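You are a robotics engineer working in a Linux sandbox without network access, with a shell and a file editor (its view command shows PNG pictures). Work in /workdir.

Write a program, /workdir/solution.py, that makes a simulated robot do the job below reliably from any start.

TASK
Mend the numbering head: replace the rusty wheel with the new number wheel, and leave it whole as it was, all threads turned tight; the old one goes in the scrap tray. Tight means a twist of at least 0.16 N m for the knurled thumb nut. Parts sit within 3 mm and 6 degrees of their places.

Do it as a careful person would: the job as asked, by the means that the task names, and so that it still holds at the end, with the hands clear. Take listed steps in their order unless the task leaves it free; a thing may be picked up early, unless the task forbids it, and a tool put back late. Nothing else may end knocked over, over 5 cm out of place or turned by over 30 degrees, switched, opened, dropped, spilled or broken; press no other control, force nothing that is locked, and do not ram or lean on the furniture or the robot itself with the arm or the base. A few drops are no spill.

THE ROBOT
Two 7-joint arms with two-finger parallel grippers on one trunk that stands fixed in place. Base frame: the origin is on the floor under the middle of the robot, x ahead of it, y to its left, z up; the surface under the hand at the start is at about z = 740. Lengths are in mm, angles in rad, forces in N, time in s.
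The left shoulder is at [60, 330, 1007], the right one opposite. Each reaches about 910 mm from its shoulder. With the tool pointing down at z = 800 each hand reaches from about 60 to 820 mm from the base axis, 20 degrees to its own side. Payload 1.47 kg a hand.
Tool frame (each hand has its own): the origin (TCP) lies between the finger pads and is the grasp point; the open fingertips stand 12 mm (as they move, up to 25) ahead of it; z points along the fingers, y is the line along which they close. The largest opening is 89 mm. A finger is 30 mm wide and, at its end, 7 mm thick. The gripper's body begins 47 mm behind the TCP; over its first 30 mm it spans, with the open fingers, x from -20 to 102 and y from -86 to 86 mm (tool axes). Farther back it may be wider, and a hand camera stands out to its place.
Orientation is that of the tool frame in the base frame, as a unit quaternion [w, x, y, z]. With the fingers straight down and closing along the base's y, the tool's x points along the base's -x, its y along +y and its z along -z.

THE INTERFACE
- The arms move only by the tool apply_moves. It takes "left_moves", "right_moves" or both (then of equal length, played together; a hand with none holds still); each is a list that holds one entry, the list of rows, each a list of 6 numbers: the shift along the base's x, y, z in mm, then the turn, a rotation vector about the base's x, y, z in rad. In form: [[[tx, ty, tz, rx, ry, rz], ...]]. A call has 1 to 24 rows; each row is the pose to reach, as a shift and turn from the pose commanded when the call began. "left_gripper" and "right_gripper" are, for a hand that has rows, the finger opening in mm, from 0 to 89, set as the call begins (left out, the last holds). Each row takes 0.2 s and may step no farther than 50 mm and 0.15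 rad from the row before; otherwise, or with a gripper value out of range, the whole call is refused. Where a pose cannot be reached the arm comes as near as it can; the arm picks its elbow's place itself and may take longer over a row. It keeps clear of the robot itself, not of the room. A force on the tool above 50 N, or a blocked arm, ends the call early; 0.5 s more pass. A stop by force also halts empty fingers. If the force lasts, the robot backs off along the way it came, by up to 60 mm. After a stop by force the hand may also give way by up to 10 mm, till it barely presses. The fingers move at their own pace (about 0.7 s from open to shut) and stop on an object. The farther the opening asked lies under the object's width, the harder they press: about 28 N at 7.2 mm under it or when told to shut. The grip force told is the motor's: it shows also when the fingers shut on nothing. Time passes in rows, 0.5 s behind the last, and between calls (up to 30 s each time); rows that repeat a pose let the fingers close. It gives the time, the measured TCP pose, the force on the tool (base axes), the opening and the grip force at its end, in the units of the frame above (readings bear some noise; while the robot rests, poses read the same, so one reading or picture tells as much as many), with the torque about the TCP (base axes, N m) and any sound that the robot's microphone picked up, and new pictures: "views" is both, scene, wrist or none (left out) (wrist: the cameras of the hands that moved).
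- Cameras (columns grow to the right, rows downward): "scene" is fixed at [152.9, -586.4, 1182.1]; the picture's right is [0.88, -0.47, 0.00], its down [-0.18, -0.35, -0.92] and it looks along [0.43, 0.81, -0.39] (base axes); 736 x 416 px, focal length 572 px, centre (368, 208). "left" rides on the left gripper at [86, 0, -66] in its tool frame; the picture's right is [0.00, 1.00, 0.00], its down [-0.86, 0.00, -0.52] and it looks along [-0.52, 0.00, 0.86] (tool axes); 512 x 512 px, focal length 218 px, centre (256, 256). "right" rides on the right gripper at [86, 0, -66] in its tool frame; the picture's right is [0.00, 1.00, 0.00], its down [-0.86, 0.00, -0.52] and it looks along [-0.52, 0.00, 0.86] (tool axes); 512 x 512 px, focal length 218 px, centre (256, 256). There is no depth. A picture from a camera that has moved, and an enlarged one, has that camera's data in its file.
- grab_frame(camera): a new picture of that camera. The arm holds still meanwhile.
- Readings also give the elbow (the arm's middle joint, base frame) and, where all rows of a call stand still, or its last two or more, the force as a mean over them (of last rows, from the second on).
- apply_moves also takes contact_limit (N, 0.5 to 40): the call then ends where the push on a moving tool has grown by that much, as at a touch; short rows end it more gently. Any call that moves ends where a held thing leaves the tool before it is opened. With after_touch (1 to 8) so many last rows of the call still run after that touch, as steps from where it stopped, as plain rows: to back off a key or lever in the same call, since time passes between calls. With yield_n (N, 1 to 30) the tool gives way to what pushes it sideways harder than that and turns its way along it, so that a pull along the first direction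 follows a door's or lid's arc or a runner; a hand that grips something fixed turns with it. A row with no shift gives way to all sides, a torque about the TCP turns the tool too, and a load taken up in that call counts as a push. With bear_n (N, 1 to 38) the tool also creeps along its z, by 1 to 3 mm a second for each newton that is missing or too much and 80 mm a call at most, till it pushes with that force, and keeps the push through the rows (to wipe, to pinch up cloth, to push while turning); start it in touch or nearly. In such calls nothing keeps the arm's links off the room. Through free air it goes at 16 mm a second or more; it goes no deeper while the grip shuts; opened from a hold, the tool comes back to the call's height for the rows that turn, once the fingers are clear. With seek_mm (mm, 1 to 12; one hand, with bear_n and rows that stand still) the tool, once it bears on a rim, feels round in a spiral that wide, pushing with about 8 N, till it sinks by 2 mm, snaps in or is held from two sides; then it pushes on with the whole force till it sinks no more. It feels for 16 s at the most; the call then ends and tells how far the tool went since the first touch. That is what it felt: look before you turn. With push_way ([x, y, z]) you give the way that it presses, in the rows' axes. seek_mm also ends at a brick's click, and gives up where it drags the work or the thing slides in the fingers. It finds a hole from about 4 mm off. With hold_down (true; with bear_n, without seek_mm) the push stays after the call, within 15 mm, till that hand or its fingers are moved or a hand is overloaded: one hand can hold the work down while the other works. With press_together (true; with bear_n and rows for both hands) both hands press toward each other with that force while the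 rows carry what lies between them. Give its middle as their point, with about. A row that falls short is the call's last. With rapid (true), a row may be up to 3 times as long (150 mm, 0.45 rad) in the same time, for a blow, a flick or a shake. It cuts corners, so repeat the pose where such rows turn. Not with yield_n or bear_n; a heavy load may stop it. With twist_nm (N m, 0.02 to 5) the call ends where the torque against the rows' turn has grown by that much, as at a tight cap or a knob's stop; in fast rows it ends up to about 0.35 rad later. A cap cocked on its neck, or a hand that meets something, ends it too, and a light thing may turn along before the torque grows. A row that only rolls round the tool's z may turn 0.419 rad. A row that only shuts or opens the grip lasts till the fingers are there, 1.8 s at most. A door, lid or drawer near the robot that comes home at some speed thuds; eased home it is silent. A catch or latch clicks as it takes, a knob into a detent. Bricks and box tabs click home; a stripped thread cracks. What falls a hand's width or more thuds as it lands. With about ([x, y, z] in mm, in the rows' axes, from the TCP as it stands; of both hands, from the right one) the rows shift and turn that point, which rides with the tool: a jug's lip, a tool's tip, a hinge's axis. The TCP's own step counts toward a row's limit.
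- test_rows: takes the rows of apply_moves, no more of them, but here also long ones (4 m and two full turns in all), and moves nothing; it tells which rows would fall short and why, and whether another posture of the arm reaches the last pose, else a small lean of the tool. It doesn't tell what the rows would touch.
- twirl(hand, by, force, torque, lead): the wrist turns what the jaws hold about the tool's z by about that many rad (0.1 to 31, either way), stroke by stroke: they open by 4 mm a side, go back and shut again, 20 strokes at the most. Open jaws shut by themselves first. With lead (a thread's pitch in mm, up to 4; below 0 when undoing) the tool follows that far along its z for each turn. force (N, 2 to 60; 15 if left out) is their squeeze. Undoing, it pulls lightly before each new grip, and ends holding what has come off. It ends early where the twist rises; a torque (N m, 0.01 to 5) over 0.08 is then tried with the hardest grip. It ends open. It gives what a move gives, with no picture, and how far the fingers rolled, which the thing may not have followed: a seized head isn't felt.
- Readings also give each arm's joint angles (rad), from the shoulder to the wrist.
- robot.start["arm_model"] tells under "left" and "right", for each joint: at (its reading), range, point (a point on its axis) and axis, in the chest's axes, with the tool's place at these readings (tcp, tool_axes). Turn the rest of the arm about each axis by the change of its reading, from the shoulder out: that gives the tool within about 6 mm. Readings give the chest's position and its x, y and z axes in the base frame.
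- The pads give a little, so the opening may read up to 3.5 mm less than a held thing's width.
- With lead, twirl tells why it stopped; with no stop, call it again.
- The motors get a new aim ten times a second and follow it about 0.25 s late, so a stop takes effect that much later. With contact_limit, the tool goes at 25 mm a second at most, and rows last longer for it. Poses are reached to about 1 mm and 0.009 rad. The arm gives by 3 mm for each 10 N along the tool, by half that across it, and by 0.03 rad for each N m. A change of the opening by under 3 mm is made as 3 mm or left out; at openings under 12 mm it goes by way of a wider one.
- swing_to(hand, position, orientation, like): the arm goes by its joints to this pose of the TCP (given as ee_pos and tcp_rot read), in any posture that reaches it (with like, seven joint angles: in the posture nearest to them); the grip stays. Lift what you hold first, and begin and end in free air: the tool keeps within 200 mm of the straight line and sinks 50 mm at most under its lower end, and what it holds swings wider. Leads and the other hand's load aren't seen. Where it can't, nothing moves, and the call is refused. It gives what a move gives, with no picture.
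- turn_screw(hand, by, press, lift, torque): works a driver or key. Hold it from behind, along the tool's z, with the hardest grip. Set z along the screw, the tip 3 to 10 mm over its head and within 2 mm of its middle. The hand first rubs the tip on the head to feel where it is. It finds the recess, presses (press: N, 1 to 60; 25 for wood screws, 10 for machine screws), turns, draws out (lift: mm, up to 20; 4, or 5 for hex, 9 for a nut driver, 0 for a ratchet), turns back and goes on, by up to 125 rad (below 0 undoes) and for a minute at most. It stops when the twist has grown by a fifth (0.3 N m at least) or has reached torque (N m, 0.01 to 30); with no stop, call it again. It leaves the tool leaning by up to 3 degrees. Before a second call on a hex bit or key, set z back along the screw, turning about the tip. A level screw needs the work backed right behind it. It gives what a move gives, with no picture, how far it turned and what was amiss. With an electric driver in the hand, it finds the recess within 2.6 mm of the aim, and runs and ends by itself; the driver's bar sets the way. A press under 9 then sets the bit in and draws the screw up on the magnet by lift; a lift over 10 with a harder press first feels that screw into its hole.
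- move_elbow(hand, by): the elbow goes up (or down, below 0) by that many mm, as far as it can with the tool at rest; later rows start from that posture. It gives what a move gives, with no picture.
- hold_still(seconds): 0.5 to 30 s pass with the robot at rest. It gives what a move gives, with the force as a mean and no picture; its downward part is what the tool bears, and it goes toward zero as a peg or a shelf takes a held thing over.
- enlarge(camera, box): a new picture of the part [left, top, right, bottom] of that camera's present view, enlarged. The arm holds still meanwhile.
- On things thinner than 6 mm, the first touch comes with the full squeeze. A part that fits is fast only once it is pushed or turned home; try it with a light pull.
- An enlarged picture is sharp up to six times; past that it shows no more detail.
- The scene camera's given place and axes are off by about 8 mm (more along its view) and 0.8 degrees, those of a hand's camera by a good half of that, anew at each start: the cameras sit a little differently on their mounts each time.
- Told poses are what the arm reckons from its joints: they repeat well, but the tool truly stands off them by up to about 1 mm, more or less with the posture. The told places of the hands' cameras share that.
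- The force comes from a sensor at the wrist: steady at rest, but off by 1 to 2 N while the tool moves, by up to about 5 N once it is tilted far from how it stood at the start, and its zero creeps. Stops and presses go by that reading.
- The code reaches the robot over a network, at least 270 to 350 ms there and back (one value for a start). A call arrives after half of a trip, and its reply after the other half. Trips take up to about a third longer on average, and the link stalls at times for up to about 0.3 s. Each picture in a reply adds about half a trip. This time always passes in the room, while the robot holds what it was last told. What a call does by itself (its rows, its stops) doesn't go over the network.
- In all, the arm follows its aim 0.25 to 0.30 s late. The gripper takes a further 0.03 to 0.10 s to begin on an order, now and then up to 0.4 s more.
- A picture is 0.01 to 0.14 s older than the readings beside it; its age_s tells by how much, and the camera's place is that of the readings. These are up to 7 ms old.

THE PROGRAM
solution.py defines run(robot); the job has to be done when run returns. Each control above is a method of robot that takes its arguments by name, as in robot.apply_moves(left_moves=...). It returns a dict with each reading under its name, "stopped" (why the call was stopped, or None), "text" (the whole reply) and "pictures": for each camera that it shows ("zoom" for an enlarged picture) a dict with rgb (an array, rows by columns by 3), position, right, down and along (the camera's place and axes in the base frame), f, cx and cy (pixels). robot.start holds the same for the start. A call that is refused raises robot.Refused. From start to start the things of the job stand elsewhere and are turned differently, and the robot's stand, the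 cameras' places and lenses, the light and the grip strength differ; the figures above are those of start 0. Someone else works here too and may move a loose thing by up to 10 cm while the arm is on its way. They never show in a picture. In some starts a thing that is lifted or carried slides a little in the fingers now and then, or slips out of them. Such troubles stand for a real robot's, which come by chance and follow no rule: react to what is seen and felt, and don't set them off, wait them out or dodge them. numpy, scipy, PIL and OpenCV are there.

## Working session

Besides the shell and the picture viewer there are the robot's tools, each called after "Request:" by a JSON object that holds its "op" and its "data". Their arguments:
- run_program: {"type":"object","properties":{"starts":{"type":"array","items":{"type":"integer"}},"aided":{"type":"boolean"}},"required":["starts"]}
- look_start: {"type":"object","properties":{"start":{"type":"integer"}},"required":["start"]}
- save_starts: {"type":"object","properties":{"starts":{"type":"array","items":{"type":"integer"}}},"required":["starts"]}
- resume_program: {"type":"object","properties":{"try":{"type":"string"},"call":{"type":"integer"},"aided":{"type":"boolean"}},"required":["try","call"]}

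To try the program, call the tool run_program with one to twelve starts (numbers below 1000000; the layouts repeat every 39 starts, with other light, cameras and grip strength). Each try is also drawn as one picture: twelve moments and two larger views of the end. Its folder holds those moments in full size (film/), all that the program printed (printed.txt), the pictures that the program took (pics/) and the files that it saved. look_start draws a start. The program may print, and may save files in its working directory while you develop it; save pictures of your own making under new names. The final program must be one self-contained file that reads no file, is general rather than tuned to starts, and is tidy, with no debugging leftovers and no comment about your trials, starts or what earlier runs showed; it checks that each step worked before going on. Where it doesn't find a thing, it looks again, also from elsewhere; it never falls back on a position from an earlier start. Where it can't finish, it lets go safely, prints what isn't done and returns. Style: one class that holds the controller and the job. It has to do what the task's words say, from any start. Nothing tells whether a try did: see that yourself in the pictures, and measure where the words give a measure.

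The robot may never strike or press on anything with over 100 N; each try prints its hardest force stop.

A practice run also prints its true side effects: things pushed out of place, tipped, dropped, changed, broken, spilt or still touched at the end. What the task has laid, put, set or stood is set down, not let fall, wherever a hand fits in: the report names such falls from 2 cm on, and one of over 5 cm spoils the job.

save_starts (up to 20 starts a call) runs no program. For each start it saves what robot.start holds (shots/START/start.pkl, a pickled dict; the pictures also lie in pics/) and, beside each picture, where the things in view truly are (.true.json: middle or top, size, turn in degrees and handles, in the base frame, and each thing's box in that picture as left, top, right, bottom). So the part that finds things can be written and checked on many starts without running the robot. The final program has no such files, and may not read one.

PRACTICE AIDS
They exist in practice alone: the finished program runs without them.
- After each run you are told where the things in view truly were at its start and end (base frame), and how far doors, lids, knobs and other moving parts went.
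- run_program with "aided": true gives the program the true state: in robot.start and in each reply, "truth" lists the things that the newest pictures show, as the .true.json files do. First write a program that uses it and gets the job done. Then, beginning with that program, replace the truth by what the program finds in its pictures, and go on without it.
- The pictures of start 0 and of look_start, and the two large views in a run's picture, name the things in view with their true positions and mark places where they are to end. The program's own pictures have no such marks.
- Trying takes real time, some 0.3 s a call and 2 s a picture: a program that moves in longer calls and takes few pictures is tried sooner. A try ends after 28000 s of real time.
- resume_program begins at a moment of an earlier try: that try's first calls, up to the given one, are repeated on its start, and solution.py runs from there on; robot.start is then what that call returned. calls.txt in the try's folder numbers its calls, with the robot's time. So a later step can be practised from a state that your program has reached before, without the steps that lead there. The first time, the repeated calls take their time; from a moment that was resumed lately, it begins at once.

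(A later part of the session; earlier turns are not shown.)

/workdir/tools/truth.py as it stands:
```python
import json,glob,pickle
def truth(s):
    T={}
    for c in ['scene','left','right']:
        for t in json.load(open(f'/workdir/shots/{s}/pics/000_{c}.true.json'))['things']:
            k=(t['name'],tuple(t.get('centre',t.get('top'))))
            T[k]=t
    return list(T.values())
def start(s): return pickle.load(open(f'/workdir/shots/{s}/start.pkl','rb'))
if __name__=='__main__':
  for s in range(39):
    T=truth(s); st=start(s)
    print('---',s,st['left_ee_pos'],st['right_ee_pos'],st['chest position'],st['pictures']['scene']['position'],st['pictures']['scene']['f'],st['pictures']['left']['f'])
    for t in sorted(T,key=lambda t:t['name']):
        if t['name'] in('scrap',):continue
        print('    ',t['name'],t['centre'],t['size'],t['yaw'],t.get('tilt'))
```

View /workdir/view/sc0.png

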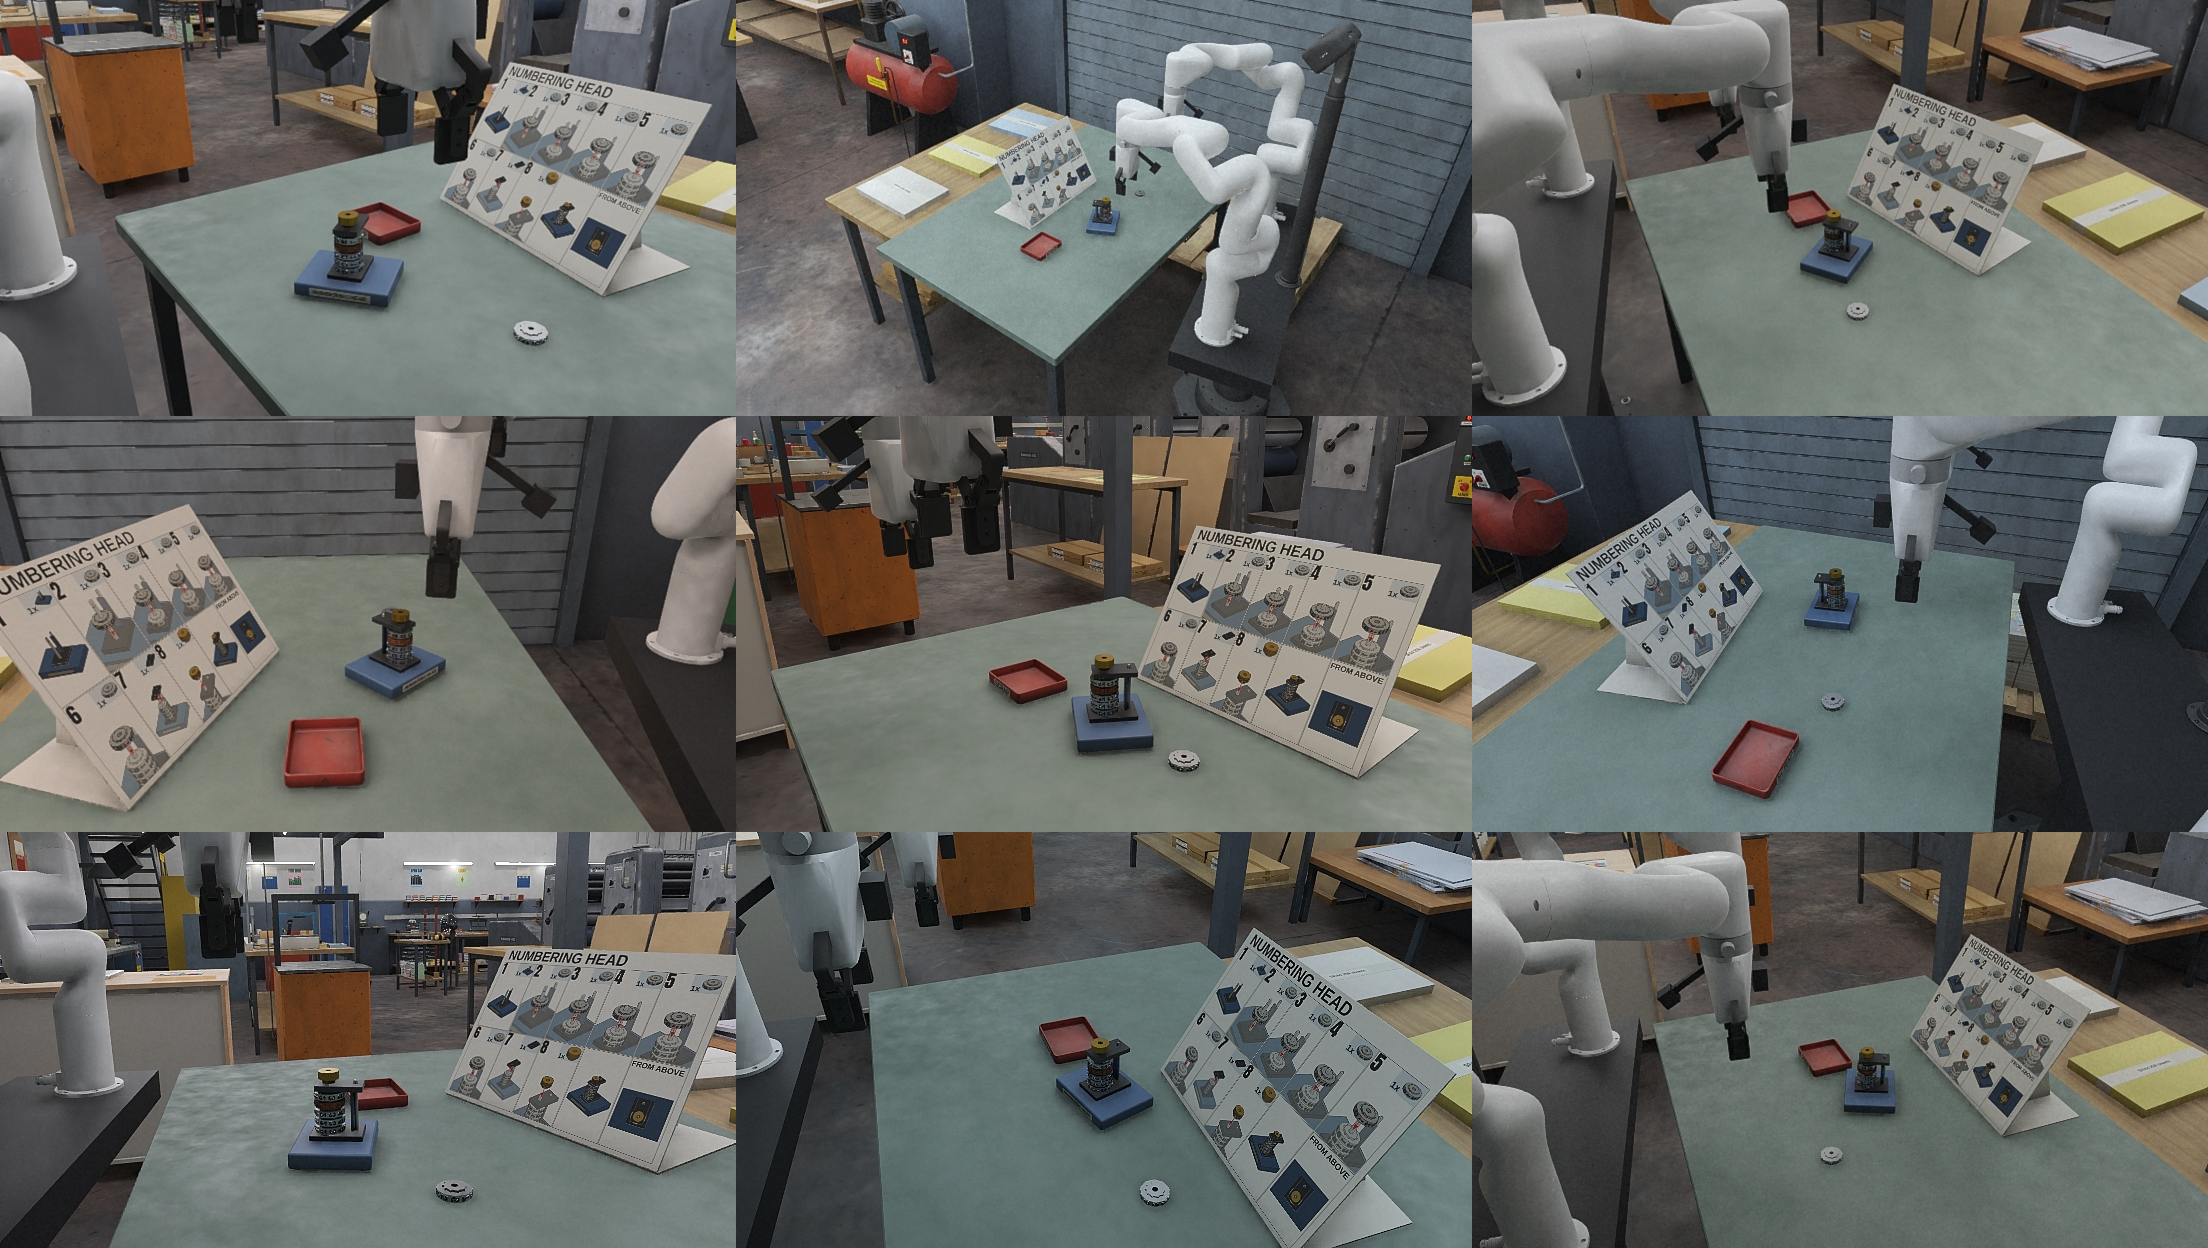

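```bash
cd /workdir; python3 -c "
import sys;sys.path.insert(0,'tools')
from truth import *
import numpy as np
for s in range(39):
    T=truth(s); st=start(s)
    d={}
    for t in T: d.setdefault(t['name'],t)
    f=lambda n: (tuple(int(x) for x in d[n]['centre']),int(d[n]['yaw'])) if n in d else None
    print(s,'rusty',f('rusty wheel'),'new',f('new number wheel'),'tray',f('scrap tray'),'leaf',f('numbering head leaflet'),[int(x) for x in st['left_ee_pos']],[int(x) for x in st['right_ee_pos']], set(d)-{'rusty wheel','new number wheel','scrap tray','numbering head leaflet','scrap','number wheel','end plate','knurled thumb nut','numbering head stand'}, sorted(int(t['yaw']) for t in T if t['name']=='number wheel'))
from PIL import Image
for k in range(0,39,6):
    ims=[]
    for s in range(k,min(39,k+6)): ims+= [start(s)['pictures'][c]['rgb'][::-1,::-1] for c in ('left','right')]
    while len(ims)<12: ims.append(ims[0]*0)
    Image.fromarray(np.vstack([np.hstack(ims[i*4:i*4+4]) for i in range(3)])).save(f'view/h{k}.png')
"
```

```text
0 rusty ((478, 81, 814), -43) new ((629, -140, 746), 157) tray ((618, 239, 751), -81) leaf None [402, 292, 1091] [433, -162, 1039] set() [-43, -43, -43, -43]
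1 rusty ((587, -25, 814), -75) new ((546, -281, 746), -21) tray ((737, 205, 751), -102) leaf None [440, 142, 1059] [412, -209, 1093] set() [-75, -75, -75, -75]
2 rusty ((644, -158, 814), -132) new ((642, -334, 746), 40) tray ((627, 41, 751), -80) leaf None [461, 37, 1004] [493, -336, 1040] set() [-132, -132, -132, -132]
3 rusty ((567, -135, 814), -124) new ((618, -388, 746), -147) tray ((635, 99, 751), -76) leaf None [492, 78, 1004] [434, -367, 1090] set() [-124, -124, -124, -124]
4 rusty ((640, 5, 814), -122) new ((663, -140, 746), -168) tray ((628, 210, 751), -93) leaf None [428, 175, 1016] [375, -110, 1090] set() [-122, -122, -122, -122]
5 rusty ((633, -214, 814), -90) new ((575, 86, 746), -134) tray ((668, 238, 751), -99) leaf None [456, 76, 1016] [429, -317, 1010] set() [-90, -90, -90, -90]
6 rusty ((515, -72, 814), -102) new ((649, -231, 746), 130) tray ((608, 156, 751), -85) leaf None [382, 84, 1097] [404, -225, 1037] set() [-102, -102, -102, -102]
7 rusty ((677, 57, 814), -69) new ((701, -168, 746), 129) tray ((663, 236, 751), -84) leaf None [436, 262, 1030] [369, -131, 1089] set() [-69, -69, -69, -69]
8 rusty ((674, -50, 814), -108) new ((552, -229, 746), -18) tray ((615, 108, 751), -82) leaf None [426, 179, 1040] [396, -238, 1039] set() [-108, -108, -108, -108]
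9 rusty ((556, -19, 814), -68) new ((589, -269, 746), 57) tray ((665, 154, 751), -98) leaf ((775, -190, 873), -92) [372, 120, 1077] [394, -241, 1067] set() [-68, -68, -68, -68]
10 rusty ((597, -85, 814), -70) new ((664, -209, 746), 61) tray ((626, 183, 751), -87) leaf None [447, 118, 1013] [410, -214, 1082] set() [-70, -70, -70, -70]
11 rusty ((612, 419, 814), 1) new ((560, 86, 746), 13) tray None leaf None [366, 434, 1106] [388, 49, 1097] set() [1, 1, 1, 1]
12 rusty ((546, -54, 814), -163) new ((633, -316, 746), 26) tray ((705, 140, 751), -100) leaf ((856, -297, 873), -109) [437, 148, 1006] [485, -262, 1010] set() [-163, -163, -163, -163]
13 rusty ((563, -3, 814), -97) new ((624, -242, 746), 18) tray ((743, 203, 751), -93) leaf None [434, 159, 1044] [419, -197, 1067] set() [-97, -97, -97, -97]
14 rusty ((638, -55, 814), -107) new ((653, -305, 746), 91) tray ((569, 160, 751), -90) leaf None [443, 129, 1042] [426, -180, 1008] set() [-107, -107, -107, -107]
15 rusty ((657, -94, 814), -85) new ((550, -283, 746), 100) tray ((697, 211, 751), -100) leaf None [428, 174, 1042] [421, -294, 1041] set() [-85, -85, -85, -85]
16 rusty ((695, 188, 814), -48) new ((755, -30, 746), -154) tray ((653, 373, 751), -81) leaf None [539, 355, 1038] [387, -56, 1071] set() [-48, -48, -48, -48]
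17 rusty ((678, -17, 814), -111) new ((536, -148, 746), -35) tray ((640, 203, 751), -91) leaf None [451, 230, 1000] [411, -212, 1092] set() [-111, -111, -111, -111]
18 rusty ((449, 29, 814), -53) new ((522, -197, 746), 9) tray ((630, 137, 751), -97) leaf ((787, -293, 873), -111) [405, 222, 1085] [435, -156, 1002] set() [-53, -53, -53, -53]
19 rusty ((604, -29, 814), -66) new ((633, -236, 746), 123) tray ((589, 184, 751), -88) leaf None [364, 143, 1086] [398, -235, 1078] set() [-66, -66, -66, -66]
20 rusty ((676, 271, 814), -49) new ((760, 119, 746), 107) tray ((591, 522, 751), -79) leaf None [469, 450, 1086] [389, 35, 1063] set() [-49, -49, -49, -49]
21 rusty ((470, 36, 814), -95) new ((626, -172, 746), 132) tray ((604, 321, 751), -77) leaf None [403, 227, 1049] [469, -180, 1069] set() [-95, -95, -95, -95]
22 rusty ((653, -66, 814), -118) new ((527, -138, 746), 13) tray None leaf None [375, 114, 1085] [390, -247, 1069] set() [-118, -118, -118, -118]
23 rusty ((645, -8, 814), -109) new ((592, -269, 746), -146) tray ((718, 175, 751), -97) leaf None [442, 135, 1026] [411, -213, 1069] set() [-109, -109, -109, -109]
24 rusty ((517, 45, 814), -144) new ((601, -255, 746), -87) tray ((635, 260, 751), -84) leaf None [433, 160, 1028] [447, -118, 1018] set() [-144, -144, -144, -144]
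25 rusty ((449, -187, 814), -133) new ((675, -44, 746), -167) tray ((560, 84, 751), -90) leaf None [451, 105, 1049] [446, -393, 1077] set() [-133, -133, -133, -133]
26 rusty ((503, -91, 814), -41) new ((552, -313, 746), -80) tray ((598, 188, 751), -82) leaf None [433, 160, 1017] [413, -208, 1019] set() [-41, -41, -41, -41]
27 rusty ((635, -228, 814), -120) new ((534, -394, 746), 179) tray ((621, 7, 751), -93) leaf None [462, -15, 1049] [441, -419, 1056] set() [-120, -120, -120, -120]
28 rusty ((698, -48, 814), -117) new ((650, -243, 746), -69) tray ((707, 127, 751), -99) leaf None [450, 104, 1018] [394, -243, 1094] set() [-117, -117, -117, -117]
29 rusty ((440, -17, 814), -80) new ((688, -202, 746), -7) tray ((607, 245, 751), -86) leaf None [440, 142, 1043] [363, -146, 1105] set() [-80, -80, -80, -80]
30 rusty ((600, 261, 814), -54) new ((618, 36, 746), -21) tray ((569, 567, 751), -86) leaf ((855, 360, 873), -69) [466, 434, 1008] [391, -24, 1088] set() [-54, -54, -54, -54]
31 rusty ((486, 129, 814), -75) new ((428, -42, 746), 179) tray ((602, 297, 751), -92) leaf None [457, 368, 1089] [388, -49, 1068] set() [-75, -75, -75, -75]
32 rusty ((675, 165, 814), -51) new ((752, -90, 746), -54) tray ((584, 405, 751), -76) leaf None [362, 287, 1106] [386, -58, 1061] set() [-51, -51, -51, -51]
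33 rusty ((656, 360, 814), -45) new ((637, 161, 746), -25) tray ((612, 543, 751), -93) leaf None [391, 458, 1082] [463, 4, 1086] set() [-45, -45, -45, -45]
34 rusty ((600, 5, 814), -121) new ((600, -199, 746), 74) tray ((658, 166, 751), -95) leaf ((835, -245, 873), -98) [440, 141, 999] [465, -227, 1029] set() [-121, -121, -121, -121]
35 rusty ((635, -75, 814), -75) new ((501, -236, 746), 119) tray ((648, 181, 751), -80) leaf None [380, 95, 1060] [414, -205, 1041] set() [-75, -75, -75, -75]
36 rusty ((517, -128, 814), -51) new ((600, -264, 746), 94) tray ((607, 149, 751), -86) leaf None [439, 143, 999] [379, -264, 1070] set() [-51, -51, -51, -51]
37 rusty ((682, -302, 814), 178) new ((714, -484, 746), -131) tray ((740, -61, 751), -104) leaf None [461, 34, 1016] [375, -437, 1064] set() [178, 178, 178, 178]
38 rusty ((611, -271, 814), -143) new ((662, -466, 746), 24) tray ((648, -91, 751), -91) leaf None [391, -26, 1085] [367, -431, 1106] set() [-143, -143, -143, -143]
```

View /workdir/view/h6.png

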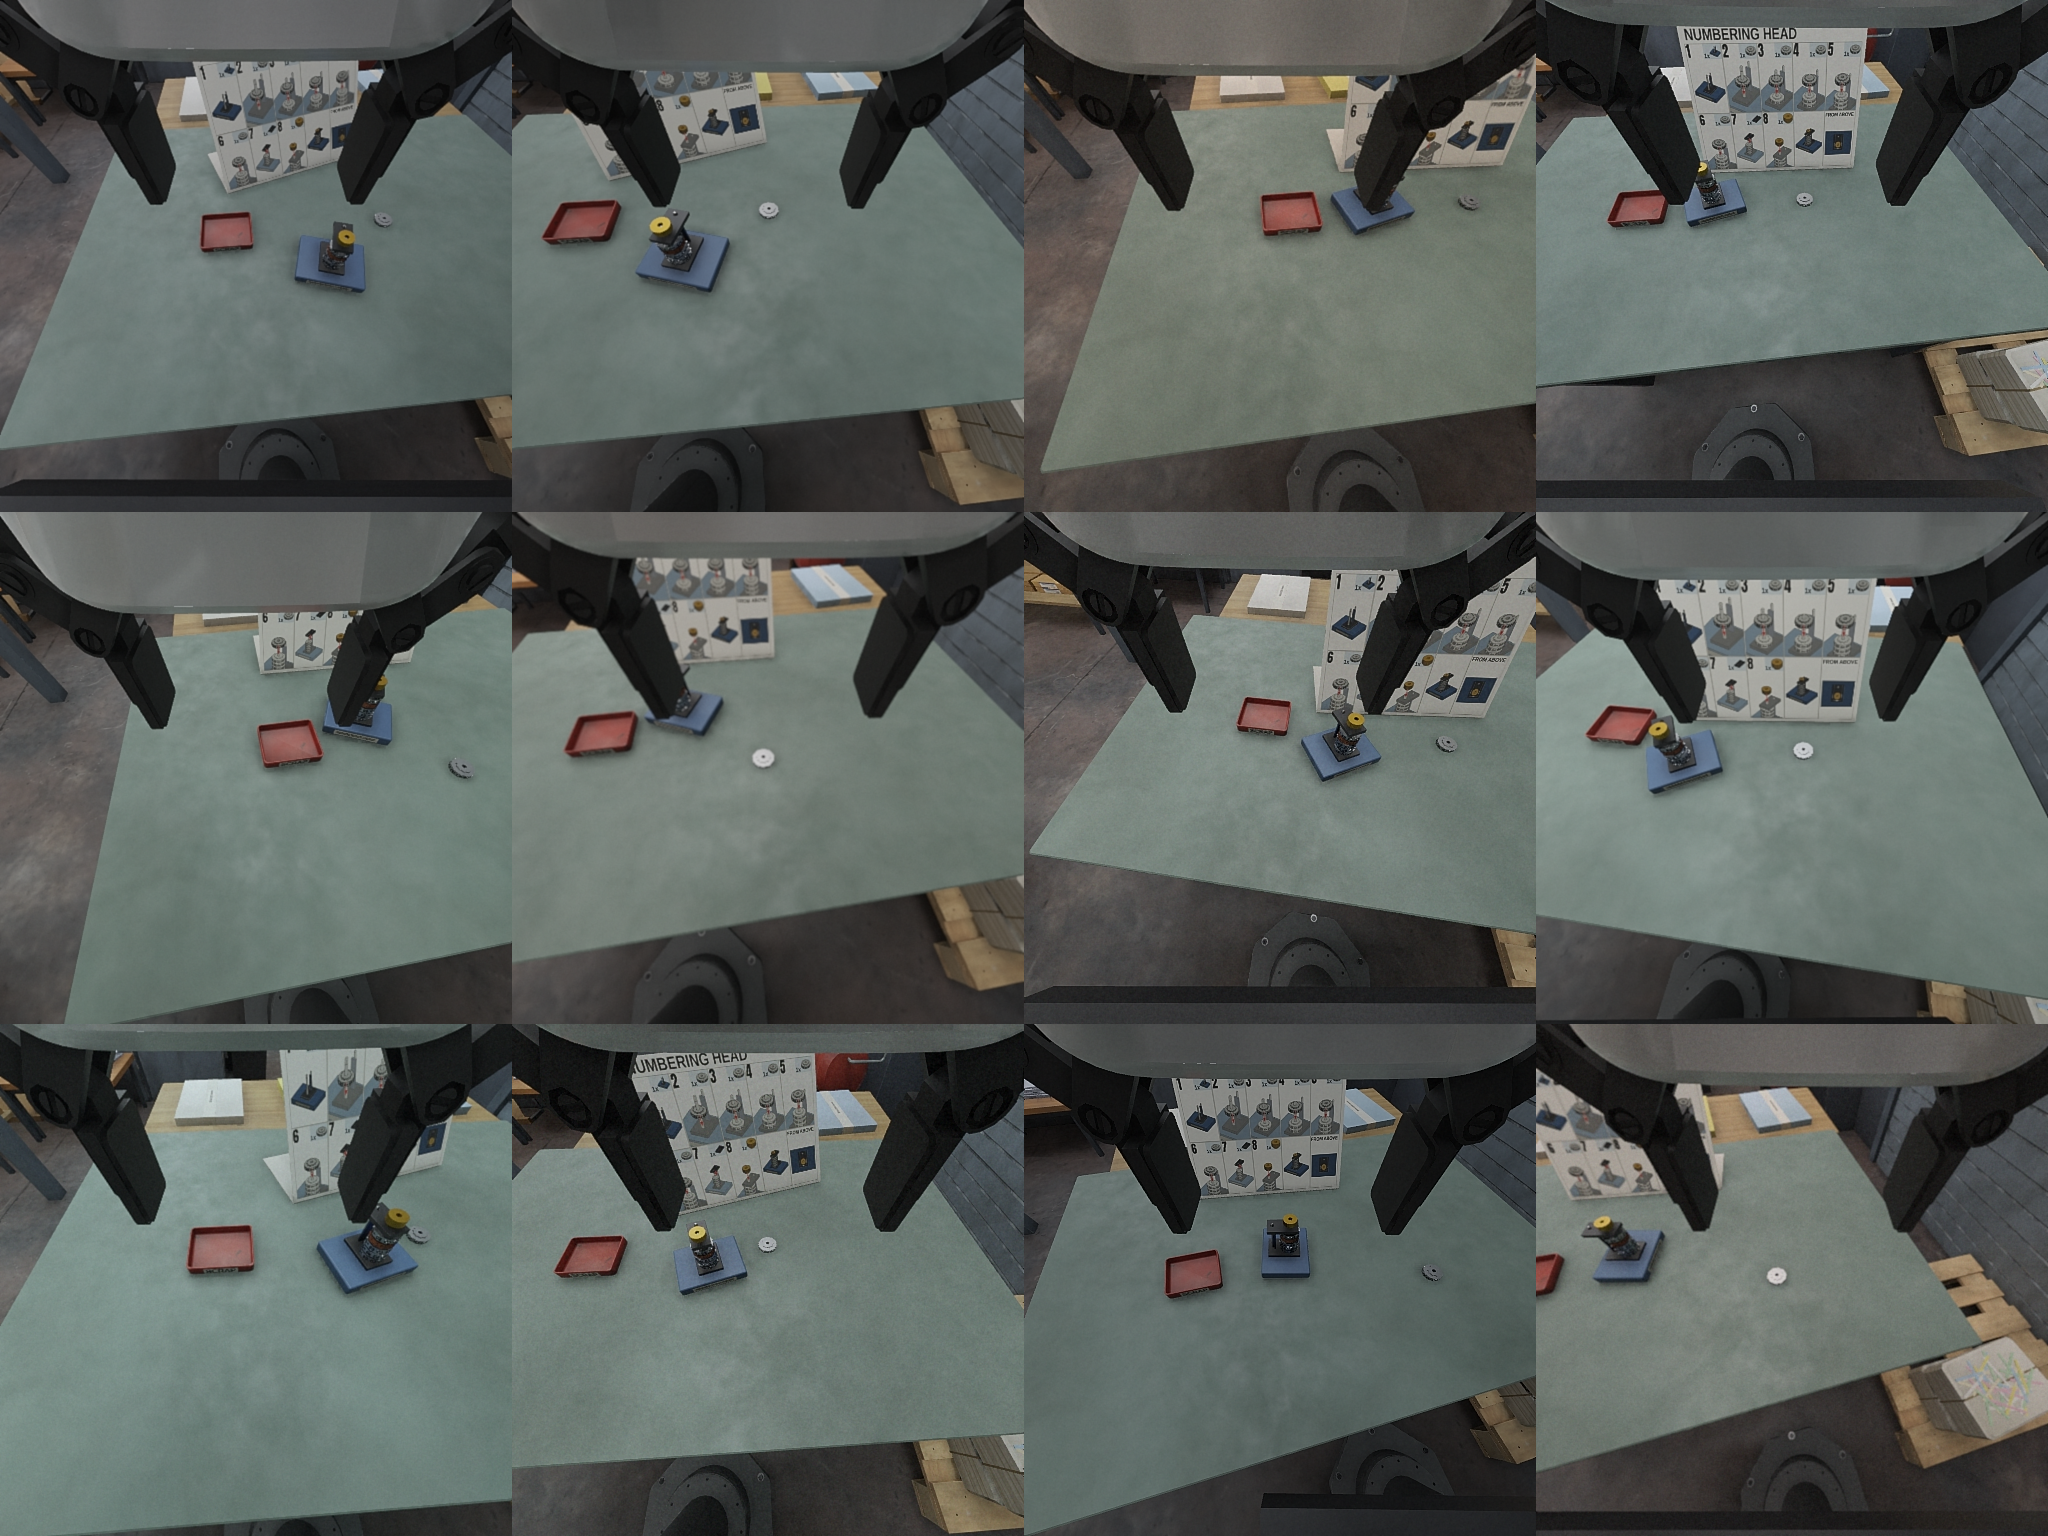

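```bash
cd /workdir; cat > tools/base.py <<'E'
import numpy as np, pickle, math
from scipy.spatial.transform import Rotation as Rot
def qrot(q): return Rot.from_quat([q[1],q[2],q[3],q[0]])
def down(yaw):
    return Rot.from_euler('z',yaw)*Rot.from_quat([0,1,0,0])
class B:
    def __init__(s,robot):
        s.r=robot; s.last=robot.start; s.n=0
        s.cmd={h:(np.array(s.last[h+'_ee_pos']),qrot(s.last[h+'_tcp_rot'])) for h in('left','right')}
    def pos(s,h): return np.array(s.last[h+'_ee_pos'])
    def rot(s,h): return qrot(s.last[h+'_tcp_rot'])
    def sync(s,h): s.cmd[h]=(s.pos(h),s.rot(h))
    def go(s,h,p=None,R=None,step=45,astep=.14,grip=None,hold=0,**kw):
        p0,R0=s.cmd[h]
        p=p0 if p is None else np.array(p,float); R=R0 if R is None else R
        d=p-p0; rv=(R*R0.inv()).as_rotvec()
        n=max(1,int(math.ceil(max(np.linalg.norm(d)/step,np.linalg.norm(rv)/astep))))
        done=0
        while done<n:
            m=min(24-hold,n-done)
            rows=[list(d*(i+1)/n)+list(rv*(i+1)/n) for i in range(m)]
            done+=m
            if done==n: rows+= [rows[-1]]*hold
            a={h+'_moves':[rows]}
            if grip is not None: a[h+'_gripper']=grip
            s.last=s.r.apply_moves(**a,**kw)
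            if s.last['stopped']: 
                print('stopped',s.last['stopped']); s.sync(h); return s.last
        s.cmd[h]=(p,R)
        return s.last
    def save(s,name,r):
        pickle.dump(r,open(name+'.pkl','wb'))
    def truth(s,name,r=None):
        return [t for t in (r or s.r.start)['truth'] if t['name']==name]
E
cat tools/base.py > solution.py; cat >> solution.py <<'E'
def run(robot):
    b=B(robot)
    print(robot.start['truth'])
    print([m for m in dir(robot) if not m.startswith('_')])
    nut=np.array(b.truth('knurled thumb nut')[0]['centre']); new=np.array(b.truth('new number wheel')[0]['centre'])
    r=robot.enlarge(camera='scene',box=[430,55,730,305]); print(r['text'])
    r=robot.enlarge(camera='scene',box=[490,60,610,180])
    r=robot.enlarge(camera='scene',box=[600,90,720,210])
    r=robot.enlarge(camera='scene',box=[440,150,560,270])
    r=robot.enlarge(camera='scene',box=[530,170,650,290])
    r=robot.enlarge(camera='scene',box=[290,195,410,315])
    r=b.go('right',new+[20,0,60],down(0)); print(r['text'])
    r=robot.grab_frame(camera='right'); print(r['text'])
    r=robot.enlarge(camera='right',box=[200,200,312,312]); print(r['text'], {k:v for k,v in r['pictures']['zoom'].items() if k!='rgb'},r['pictures']['zoom']['rgb'].shape)
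    r=b.go('right',new+[0,0,5],down(0)); print(r['text'])
    r=robot.grab_frame(camera='right')
    r=robot.enlarge(camera='right',box=[186,230,326,370])
    r=b.go('right',new+[0,0,250],down(0))
    r=b.go('right',[400,-300,1050],down(0))
    r=b.go('left',nut+[0,0,100],down(math.radians(47)));print(r['text'])
    r=robot.grab_frame(camera='left')
    r=robot.enlarge(camera='left',box=[186,130,326,270])
    r=b.go('left',nut+[0,0,5],down(math.radians(47)));print(r['text'])
    r=robot.grab_frame(camera='left')
    r=robot.enlarge(camera='left',box=[156,170,356,370])
    r=b.go('left',nut+[0,0,100])
E
```

```text
(no output)
```

Request:
{"op": "run_program", "data": {"starts": [0], "aided": true}}

```text
start 0: the program ran to its end; ended at 22 s after 21 calls; force stops 0; side effects: none; picture: runs/003_start0/film.png
truly, at the start (base frame, mm): numbering head stand middle [483.0, 87.0, 796.0], turned -43.0 degrees; number wheel middle [478.0, 81.0, 778.0], turned -43.0 degrees; number wheel middle [478.0, 81.0, 790.0], turned -43.0 degrees; number wheel middle [478.0, 81.0, 802.0], turned -43.0 degrees; new number wheel middle [629.0, -140.0, 746.0], turned 157.0 degrees; number wheel middle [478.0, 81.0, 826.0], turned -43.0 degrees; end plate middle [488.0, 92.0, 836.0], turned -43.0 degrees; knurled thumb nut middle [478.0, 81.0, 849.0], turned -43.0 degrees; rusty wheel middle [478.0, 81.0, 814.0], turned -43.0 degrees; scrap top [618.0, 239.0, 744.0], turned -81.0 degrees; scrap tray middle [618.0, 239.0, 751.0], turned -81.0 degrees
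truly, at the end (base frame, mm): numbering head stand middle [483.0, 87.0, 796.0], turned -43.0 degrees; number wheel middle [478.0, 81.0, 778.0], turned -43.0 degrees; number wheel middle [478.0, 81.0, 790.0], turned -43.0 degrees; number wheel middle [478.0, 81.0, 802.0], turned -43.0 degrees; new number wheel middle [629.0, -140.0, 746.0], turned 157.0 degrees; number wheel middle [478.0, 81.0, 826.0], turned -43.0 degrees; end plate middle [488.0, 92.0, 836.0], turned -43.0 degrees; knurled thumb nut middle [478.0, 81.0, 849.0], turned -43.0 degrees; rusty wheel middle [478.0, 81.0, 814.0], turned -43.0 degrees; scrap top [618.0, 239.0, 744.0], turned -81.0 degrees; scrap tray middle [618.0, 239.0, 751.0], turned -81.0 degrees; numbering head leaflet middle [883.0, 88.0, 873.0], turned -91.0 degrees
8e-03,  1.0e+00,  4.0e-04]), 'down': array([0.8553, 0.0023, 0.5181]), 'along': array([ 0.5181,  0.0017, -0.8553]), 'f': 995.7, 'cx': 256.0, 'cy': 256.0, 'age_s': 0.107} (512, 512, 3)
clock: 7.8
left_ee_pos: [402.8, 292.8, 1091.6]
left_tcp_rot: [0.0, 0.0, 1.0, 0.0]
left_contact_force: [0.2, 0.0, 0.0]
left_moment: [0.0, 0.02, 0.0]
left_opening: 88.8
left_finger_force: 0.1
left_joint angles: [1.168, -0.681, -0.723, 2.091, -0.429, 1.595, -2.587]
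left_elbow: [30.9, 485.0, 1259.1]
right_ee_pos: [629.1, -140.8, 751.7]
right_tcp_rot: [0.0, -0.001, 1.0, -0.001]
right_contact_force: [0.2, -0.8, 1.4]
right_moment: [0.07, 0.0, -0.01]
right_opening: 88.8
right_finger_force: 0.1
right_joint angles: [0.66, 0.766, -0.405, 1.655, 0.387, 0.803, -3.06]
right_elbow: [261.1, -199.9, 1185.0]
right joints allow a turn about the tool's z of: [6.283, -0.698]
chest position: [0.1, -0.1, 1007.0]
chest axes: [[1.0, 0.0, 0.0], [0.0, 1.0, 0.0], [0.0, 0.0, 1.0]]
clock: 16.5
left_ee_pos: [478.3, 81.2, 947.9]
left_tcp_rot: [0.0, -0.4, 0.916, 0.0]
left_contact_force: [0.1, 0.0, -0.6]
left_moment: [0.0, 0.02, 0.0]
left_opening: 88.8
left_finger_force: 0.0
left_joint angles: [1.253, 0.099, -0.74, 2.009, 0.075, 1.059, -1.838]
left_elbow: [115.2, 277.0, 1295.0]
right_ee_pos: [401.0, -299.7, 1049.7]
right_tcp_rot: [0.0, -0.001, 1.0, -0.001]
right_contact_force: [0.0, -0.2, -0.1]
right_moment: [0.02, -0.01, 0.0]
right_opening: 88.8
right_finger_force: 0.1
right_joint angles: [0.576, -0.51, -0.382, 2.243, -0.187, 1.382, -2.869]
right_elbow: [-13.9, -400.9, 1286.9]
left joints allow a turn about the tool's z of: [1.222, -5.585]
chest position: [0.1, -0.2, 1007.0]
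chest axes: [[1.0, -0.0001, 0.0], [0.0001, 1.0, 0.0], [0.0, 0.0, 1.0]]
clock: 19.1
left_ee_pos: [477.9, 81.6, 853.2]
left_tcp_rot: [0.0, -0.4, 0.916, 0.0]
left_contact_force: [-0.5, -0.1, -0.2]
left_moment: [0.0, -0.08, 0.0]
left_opening: 88.8
left_finger_force: 0.1
left_joint angles: [1.244, 0.272, -0.737, 2.133, 0.248, 0.82, -1.962]
left_elbow: [131.0, 231.0, 1278.9]
right_ee_pos: [401.0, -299.4, 1049.7]
right_tcp_rot: [0.0, -0.001, 1.0, -0.001]
right_contact_force: [-0.1, -0.3, -0.1]
right_moment: [0.04, -0.01, 0.0]
right_opening: 88.8
right_finger_force: 0.0
right_joint angles: [0.576, -0.51, -0.382, 2.243, -0.187, 1.382, -2.869]
right_elbow: [-12.8, -401.1, 1286.9]
left joints allow a turn about the tool's z of: [1.222, -5.585]
chest position: [0.1, -0.2, 1007.0]
chest axes: [[1.0, 0.0, 0.0], [0.0, 1.0, 0.0001], [0.0, -0.0001, 1.0]]
```

```bash
cd /workdir; ls -R runs/003_start0; cat runs/003_start0/calls.txt; head -c 3500 runs/003_start0/printed.txt
```

```text
runs/003_start0:
calls.txt
film
film.png
pics
printed.txt
solution.py

runs/003_start0/film:
00_0s.png
01_0s.png
02_5s.png
03_5s.png
04_11s.png
05_11s.png
06_17s.png
07_17s.png
08_22s.png
09_22s.png
10_22s.png
11_22s.png

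runs/003_start0/pics:
000_left.json
000_left.png
000_right.json
000_right.png
000_scene.json
000_scene.png
001_zoom.json
001_zoom.png
002_zoom.json
002_zoom.png
003_zoom.json
003_zoom.png
004_zoom.json
004_zoom.png
005_zoom.json
005_zoom.png
006_zoom.json
006_zoom.png
009_right.json
009_right.png
010_zoom.json
010_zoom.png
012_right.json
012_right.png
013_zoom.json
013_zoom.png
019_left.json
019_left.png
020_zoom.json
020_zoom.png
022_left.json
022_left.png
023_zoom.json
023_zoom.png
1 0.2 s enlarge
2 0.7 s enlarge
3 1.2 s enlarge
4 1.7 s enlarge
5 2.2 s enlarge
6 2.6 s enlarge
7 5.3 s apply_moves
8 5.9 s grab_frame
9 6.4 s enlarge
10 7.8 s apply_moves
11 8.1 s grab_frame
12 8.7 s enlarge
13 11.1 s apply_moves
14 14.2 s apply_moves
15 16.5 s apply_moves
16 16.9 s grab_frame
17 17.4 s enlarge
18 19.1 s apply_moves
19 19.4 s grab_frame
20 19.9 s enlarge
21 21.6 s apply_moves
[{'name': 'numbering head stand', 'centre': [483.0, 87.0, 796.0], 'size': [140.0, 110.0, 112.0], 'yaw': -43.0, 'tilt': 0, 'foot_top_z': [740.0, 852.0]}, {'name': 'number wheel', 'centre': [478.0, 81.0, 778.0], 'size': [42.0, 40.0, 12.0], 'yaw': -43.0, 'tilt': 0, 'foot_top_z': [772.0, 784.0]}, {'name': 'number wheel', 'centre': [478.0, 81.0, 790.0], 'size': [42.0, 40.0, 12.0], 'yaw': -43.0, 'tilt': 0, 'foot_top_z': [784.0, 796.0]}, {'name': 'number wheel', 'centre': [478.0, 81.0, 802.0], 'size': [42.0, 40.0, 12.0], 'yaw': -43.0, 'tilt': 0, 'foot_top_z': [796.0, 808.0]}, {'name': 'new number wheel', 'centre': [629.0, -140.0, 746.0], 'size': [42.0, 40.0, 12.0], 'yaw': 157.0, 'tilt': 0, 'foot_top_z': [740.0, 752.0]}, {'name': 'number wheel', 'centre': [478.0, 81.0, 826.0], 'size': [42.0, 40.0, 12.0], 'yaw': -43.0, 'tilt': 0, 'foot_top_z': [820.0, 832.0]}, {'name': 'end plate', 'centre': [488.0, 92.0, 836.0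], 'size': [36.0, 66.0, 8.0], 'yaw': -43.0, 'tilt': 1, 'foot_top_z': [831.0, 841.0]}, {'name': 'knurled thumb nut', 'centre': [478.0, 81.0, 849.0], 'size': [29.0, 29.0, 17.0], 'yaw': -43.0, 'tilt': 0, 'foot_top_z': [841.0, 858.0]}, {'name': 'rusty wheel', 'centre': [478.0, 81.0, 814.0], 'size': [42.0, 40.0, 12.0], 'yaw': -43.0, 'tilt': 0, 'foot_top_z': [808.0, 820.0]}, {'name': 'scrap', 'top': [618.0, 239.0, 744.0], 'size': [114.0, 94.0], 'yaw': -81.0}, {'name': 'scrap tray', 'centre': [618.0, 239.0, 751.0], 'size': [120.0, 100.0, 22.0], 'yaw': -81.0, 'tilt': 0, 'foot_top_z': [740.0, 762.0]}]
['Refused', 'start']
1.66 times; it has an f, cx and cy of its own
clock: 5.3
left_ee_pos: [402.8, 292.8, 1091.6]
left_tcp_rot: [0.001, 0.001, 1.0, 0.0]
left_contact_force: [-0.2, -0.1, -0.1]
left_moment: [0.02, -0.03, 0.0]
left_opening: 88.8
left_finger_force: 0.1
left_joint angles: [1.168, -0.681, -0.723, 2.091, -0.431, 1.593, -2.587]
left_elbow: [30.9, 485.0, 1259.1]
right_ee_pos: [649.2, -140.0, 806.1]
right_tcp_rot: [-0.002, -0.001, 1.0, -0.001]
right_contact_force: [0.3, 0.2, 0.5]
right_moment: [-0.04, 0.03, -0.02]
right_opening: 88.8
right_finger_force: 0.0
right_joint angles: [0.682, 0.745, -0.482, 1.534, 0.391, 0.963, -3.061]
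right_elbow: [256.2, -202.2, 1190.8]
right joints allow a turn about the tool's z of: [6.283, -0.698]
chest position: [0.1, -0.1, 1007.0]
chest axes: [[1.0, 0.0, 0.0], [0.0, 1.0, 0.0], [0.0, 0.0, 1.0]]
taken
4.57 times; it has an f, cx and cy of its own {'position': array([ 562.9, -139.7,  871.7]), 'right': array([-2.8e-03,  1.0e+00,  4.0e-04]), 'down': array([0.8553, 0.0023, 0.5181]), 'along': array([ 0.5181,  0.0017, -0.8553]), 'f': 995.7, 'cx': 256.0, 'cy': 256.0, 'age_s': 0.107} (512, 512, 3)
clock: 7.8
left_ee_pos: [402.8, 292.8, 1091.6]
left_tcp_rot: [0.0, 0.0, 1.0, 0.0]
left_contact_force: [0.2, 0.0, 0.0]
left_moment: [0.0, 0.02, 0.0]
left_opening: 88.8
left_finger_force: 0.1
left_joint angles: [1.168, -0.681, -0.723, 2.091, -0.429, 1.595, -2.587]
left_elbow: [30.9, 485.0, 1259.1]
right_ee_pos: [629.1, -140.8, 751.7]
right_tcp_rot: [0.0, -0.001, 1.0, -0.001]
right_contact_force: [0.2, -0.8, 1.4]
right_moment: [0.07, 0.0, -0.01]
right_opening: 88.8
right_finger_force: 0.1
right_joint angles: [0.66, 0.766, -0.405, 1.655, 0.387, 0.803, -3.06]
right_elbow: [261.1, -199.9, 1185.0]
right joints allow a turn about the tool's z of: [6.283, -0.698]
chest position: [0.1, -0.1, 1007.0]
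chest axes: [[1.0, 0.0, 0.0], [0.0, 1.0, 0.0], [0.0, 0.0, 1.0]]
clock: 16.5
left_ee_pos: [478.3, 81.2, 947.9]
left_tcp_rot: [0.0, -0.4, 0.916
```

View /workdir/runs/003_start0/film.png

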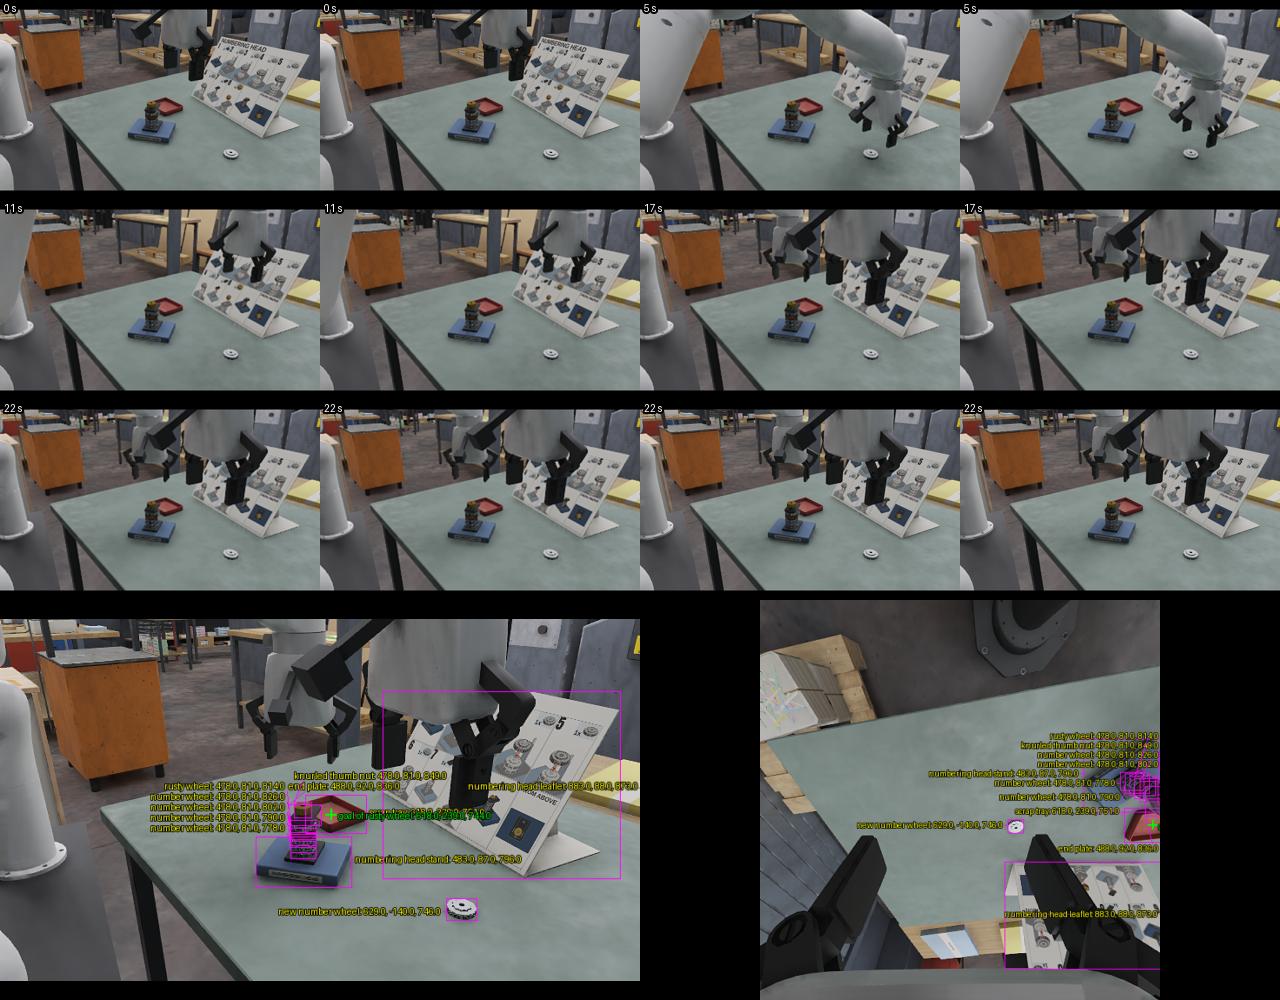

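```bash
cd /workdir; cat > tools/mont.py <<'E'
import sys
from PIL import Image
def mont(files,out,cols=3,size=None,flip=False):
    ims=[Image.open(f).convert('RGB') if isinstance(f,str) else Image.fromarray(f) for f in files]
    if flip: ims=[i.rotate(180) for i in ims]
    if size: ims=[i.resize((int(i.width*size/i.height),size),Image.LANCZOS) for i in ims]
    w=max(i.width for i in ims);h=max(i.height for i in ims)
    rows=(len(ims)+cols-1)//cols
    M=Image.new('RGB',(w*min(cols,len(ims)),h*rows))
    for k,i in enumerate(ims): M.paste(i,(w*(k%cols),h*(k//cols)))
    M.save(out)
if __name__=='__main__':
    mont(sys.argv[4:],sys.argv[1],int(sys.argv[2]),int(sys.argv[3]) or None)
E
cd runs/003_start0/pics; python3 -c "
from PIL import Image;import glob
for f in sorted(glob.glob('*zoom.png')): print(f,Image.open(f).size)"; python3 ../../../tools/mont.py /workdir/view/a.png 3 0 00[1-6]_zoom.png; python3 ../../../tools/mont.py /workdir/view/b.png 4 0 009_right.png 010_zoom.png 012_right.png 013_zoom.png 019_left.png 020_zoom.png 022_left.png 023_zoom.png
```

```text
001_zoom.png (736, 416)
002_zoom.png (736, 416)
003_zoom.png (736, 416)
004_zoom.png (736, 416)
005_zoom.png (736, 416)
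006_zoom.png (736, 416)
010_zoom.png (512, 512)
013_zoom.png (512, 512)
020_zoom.png (512, 512)
023_zoom.png (512, 512)
```

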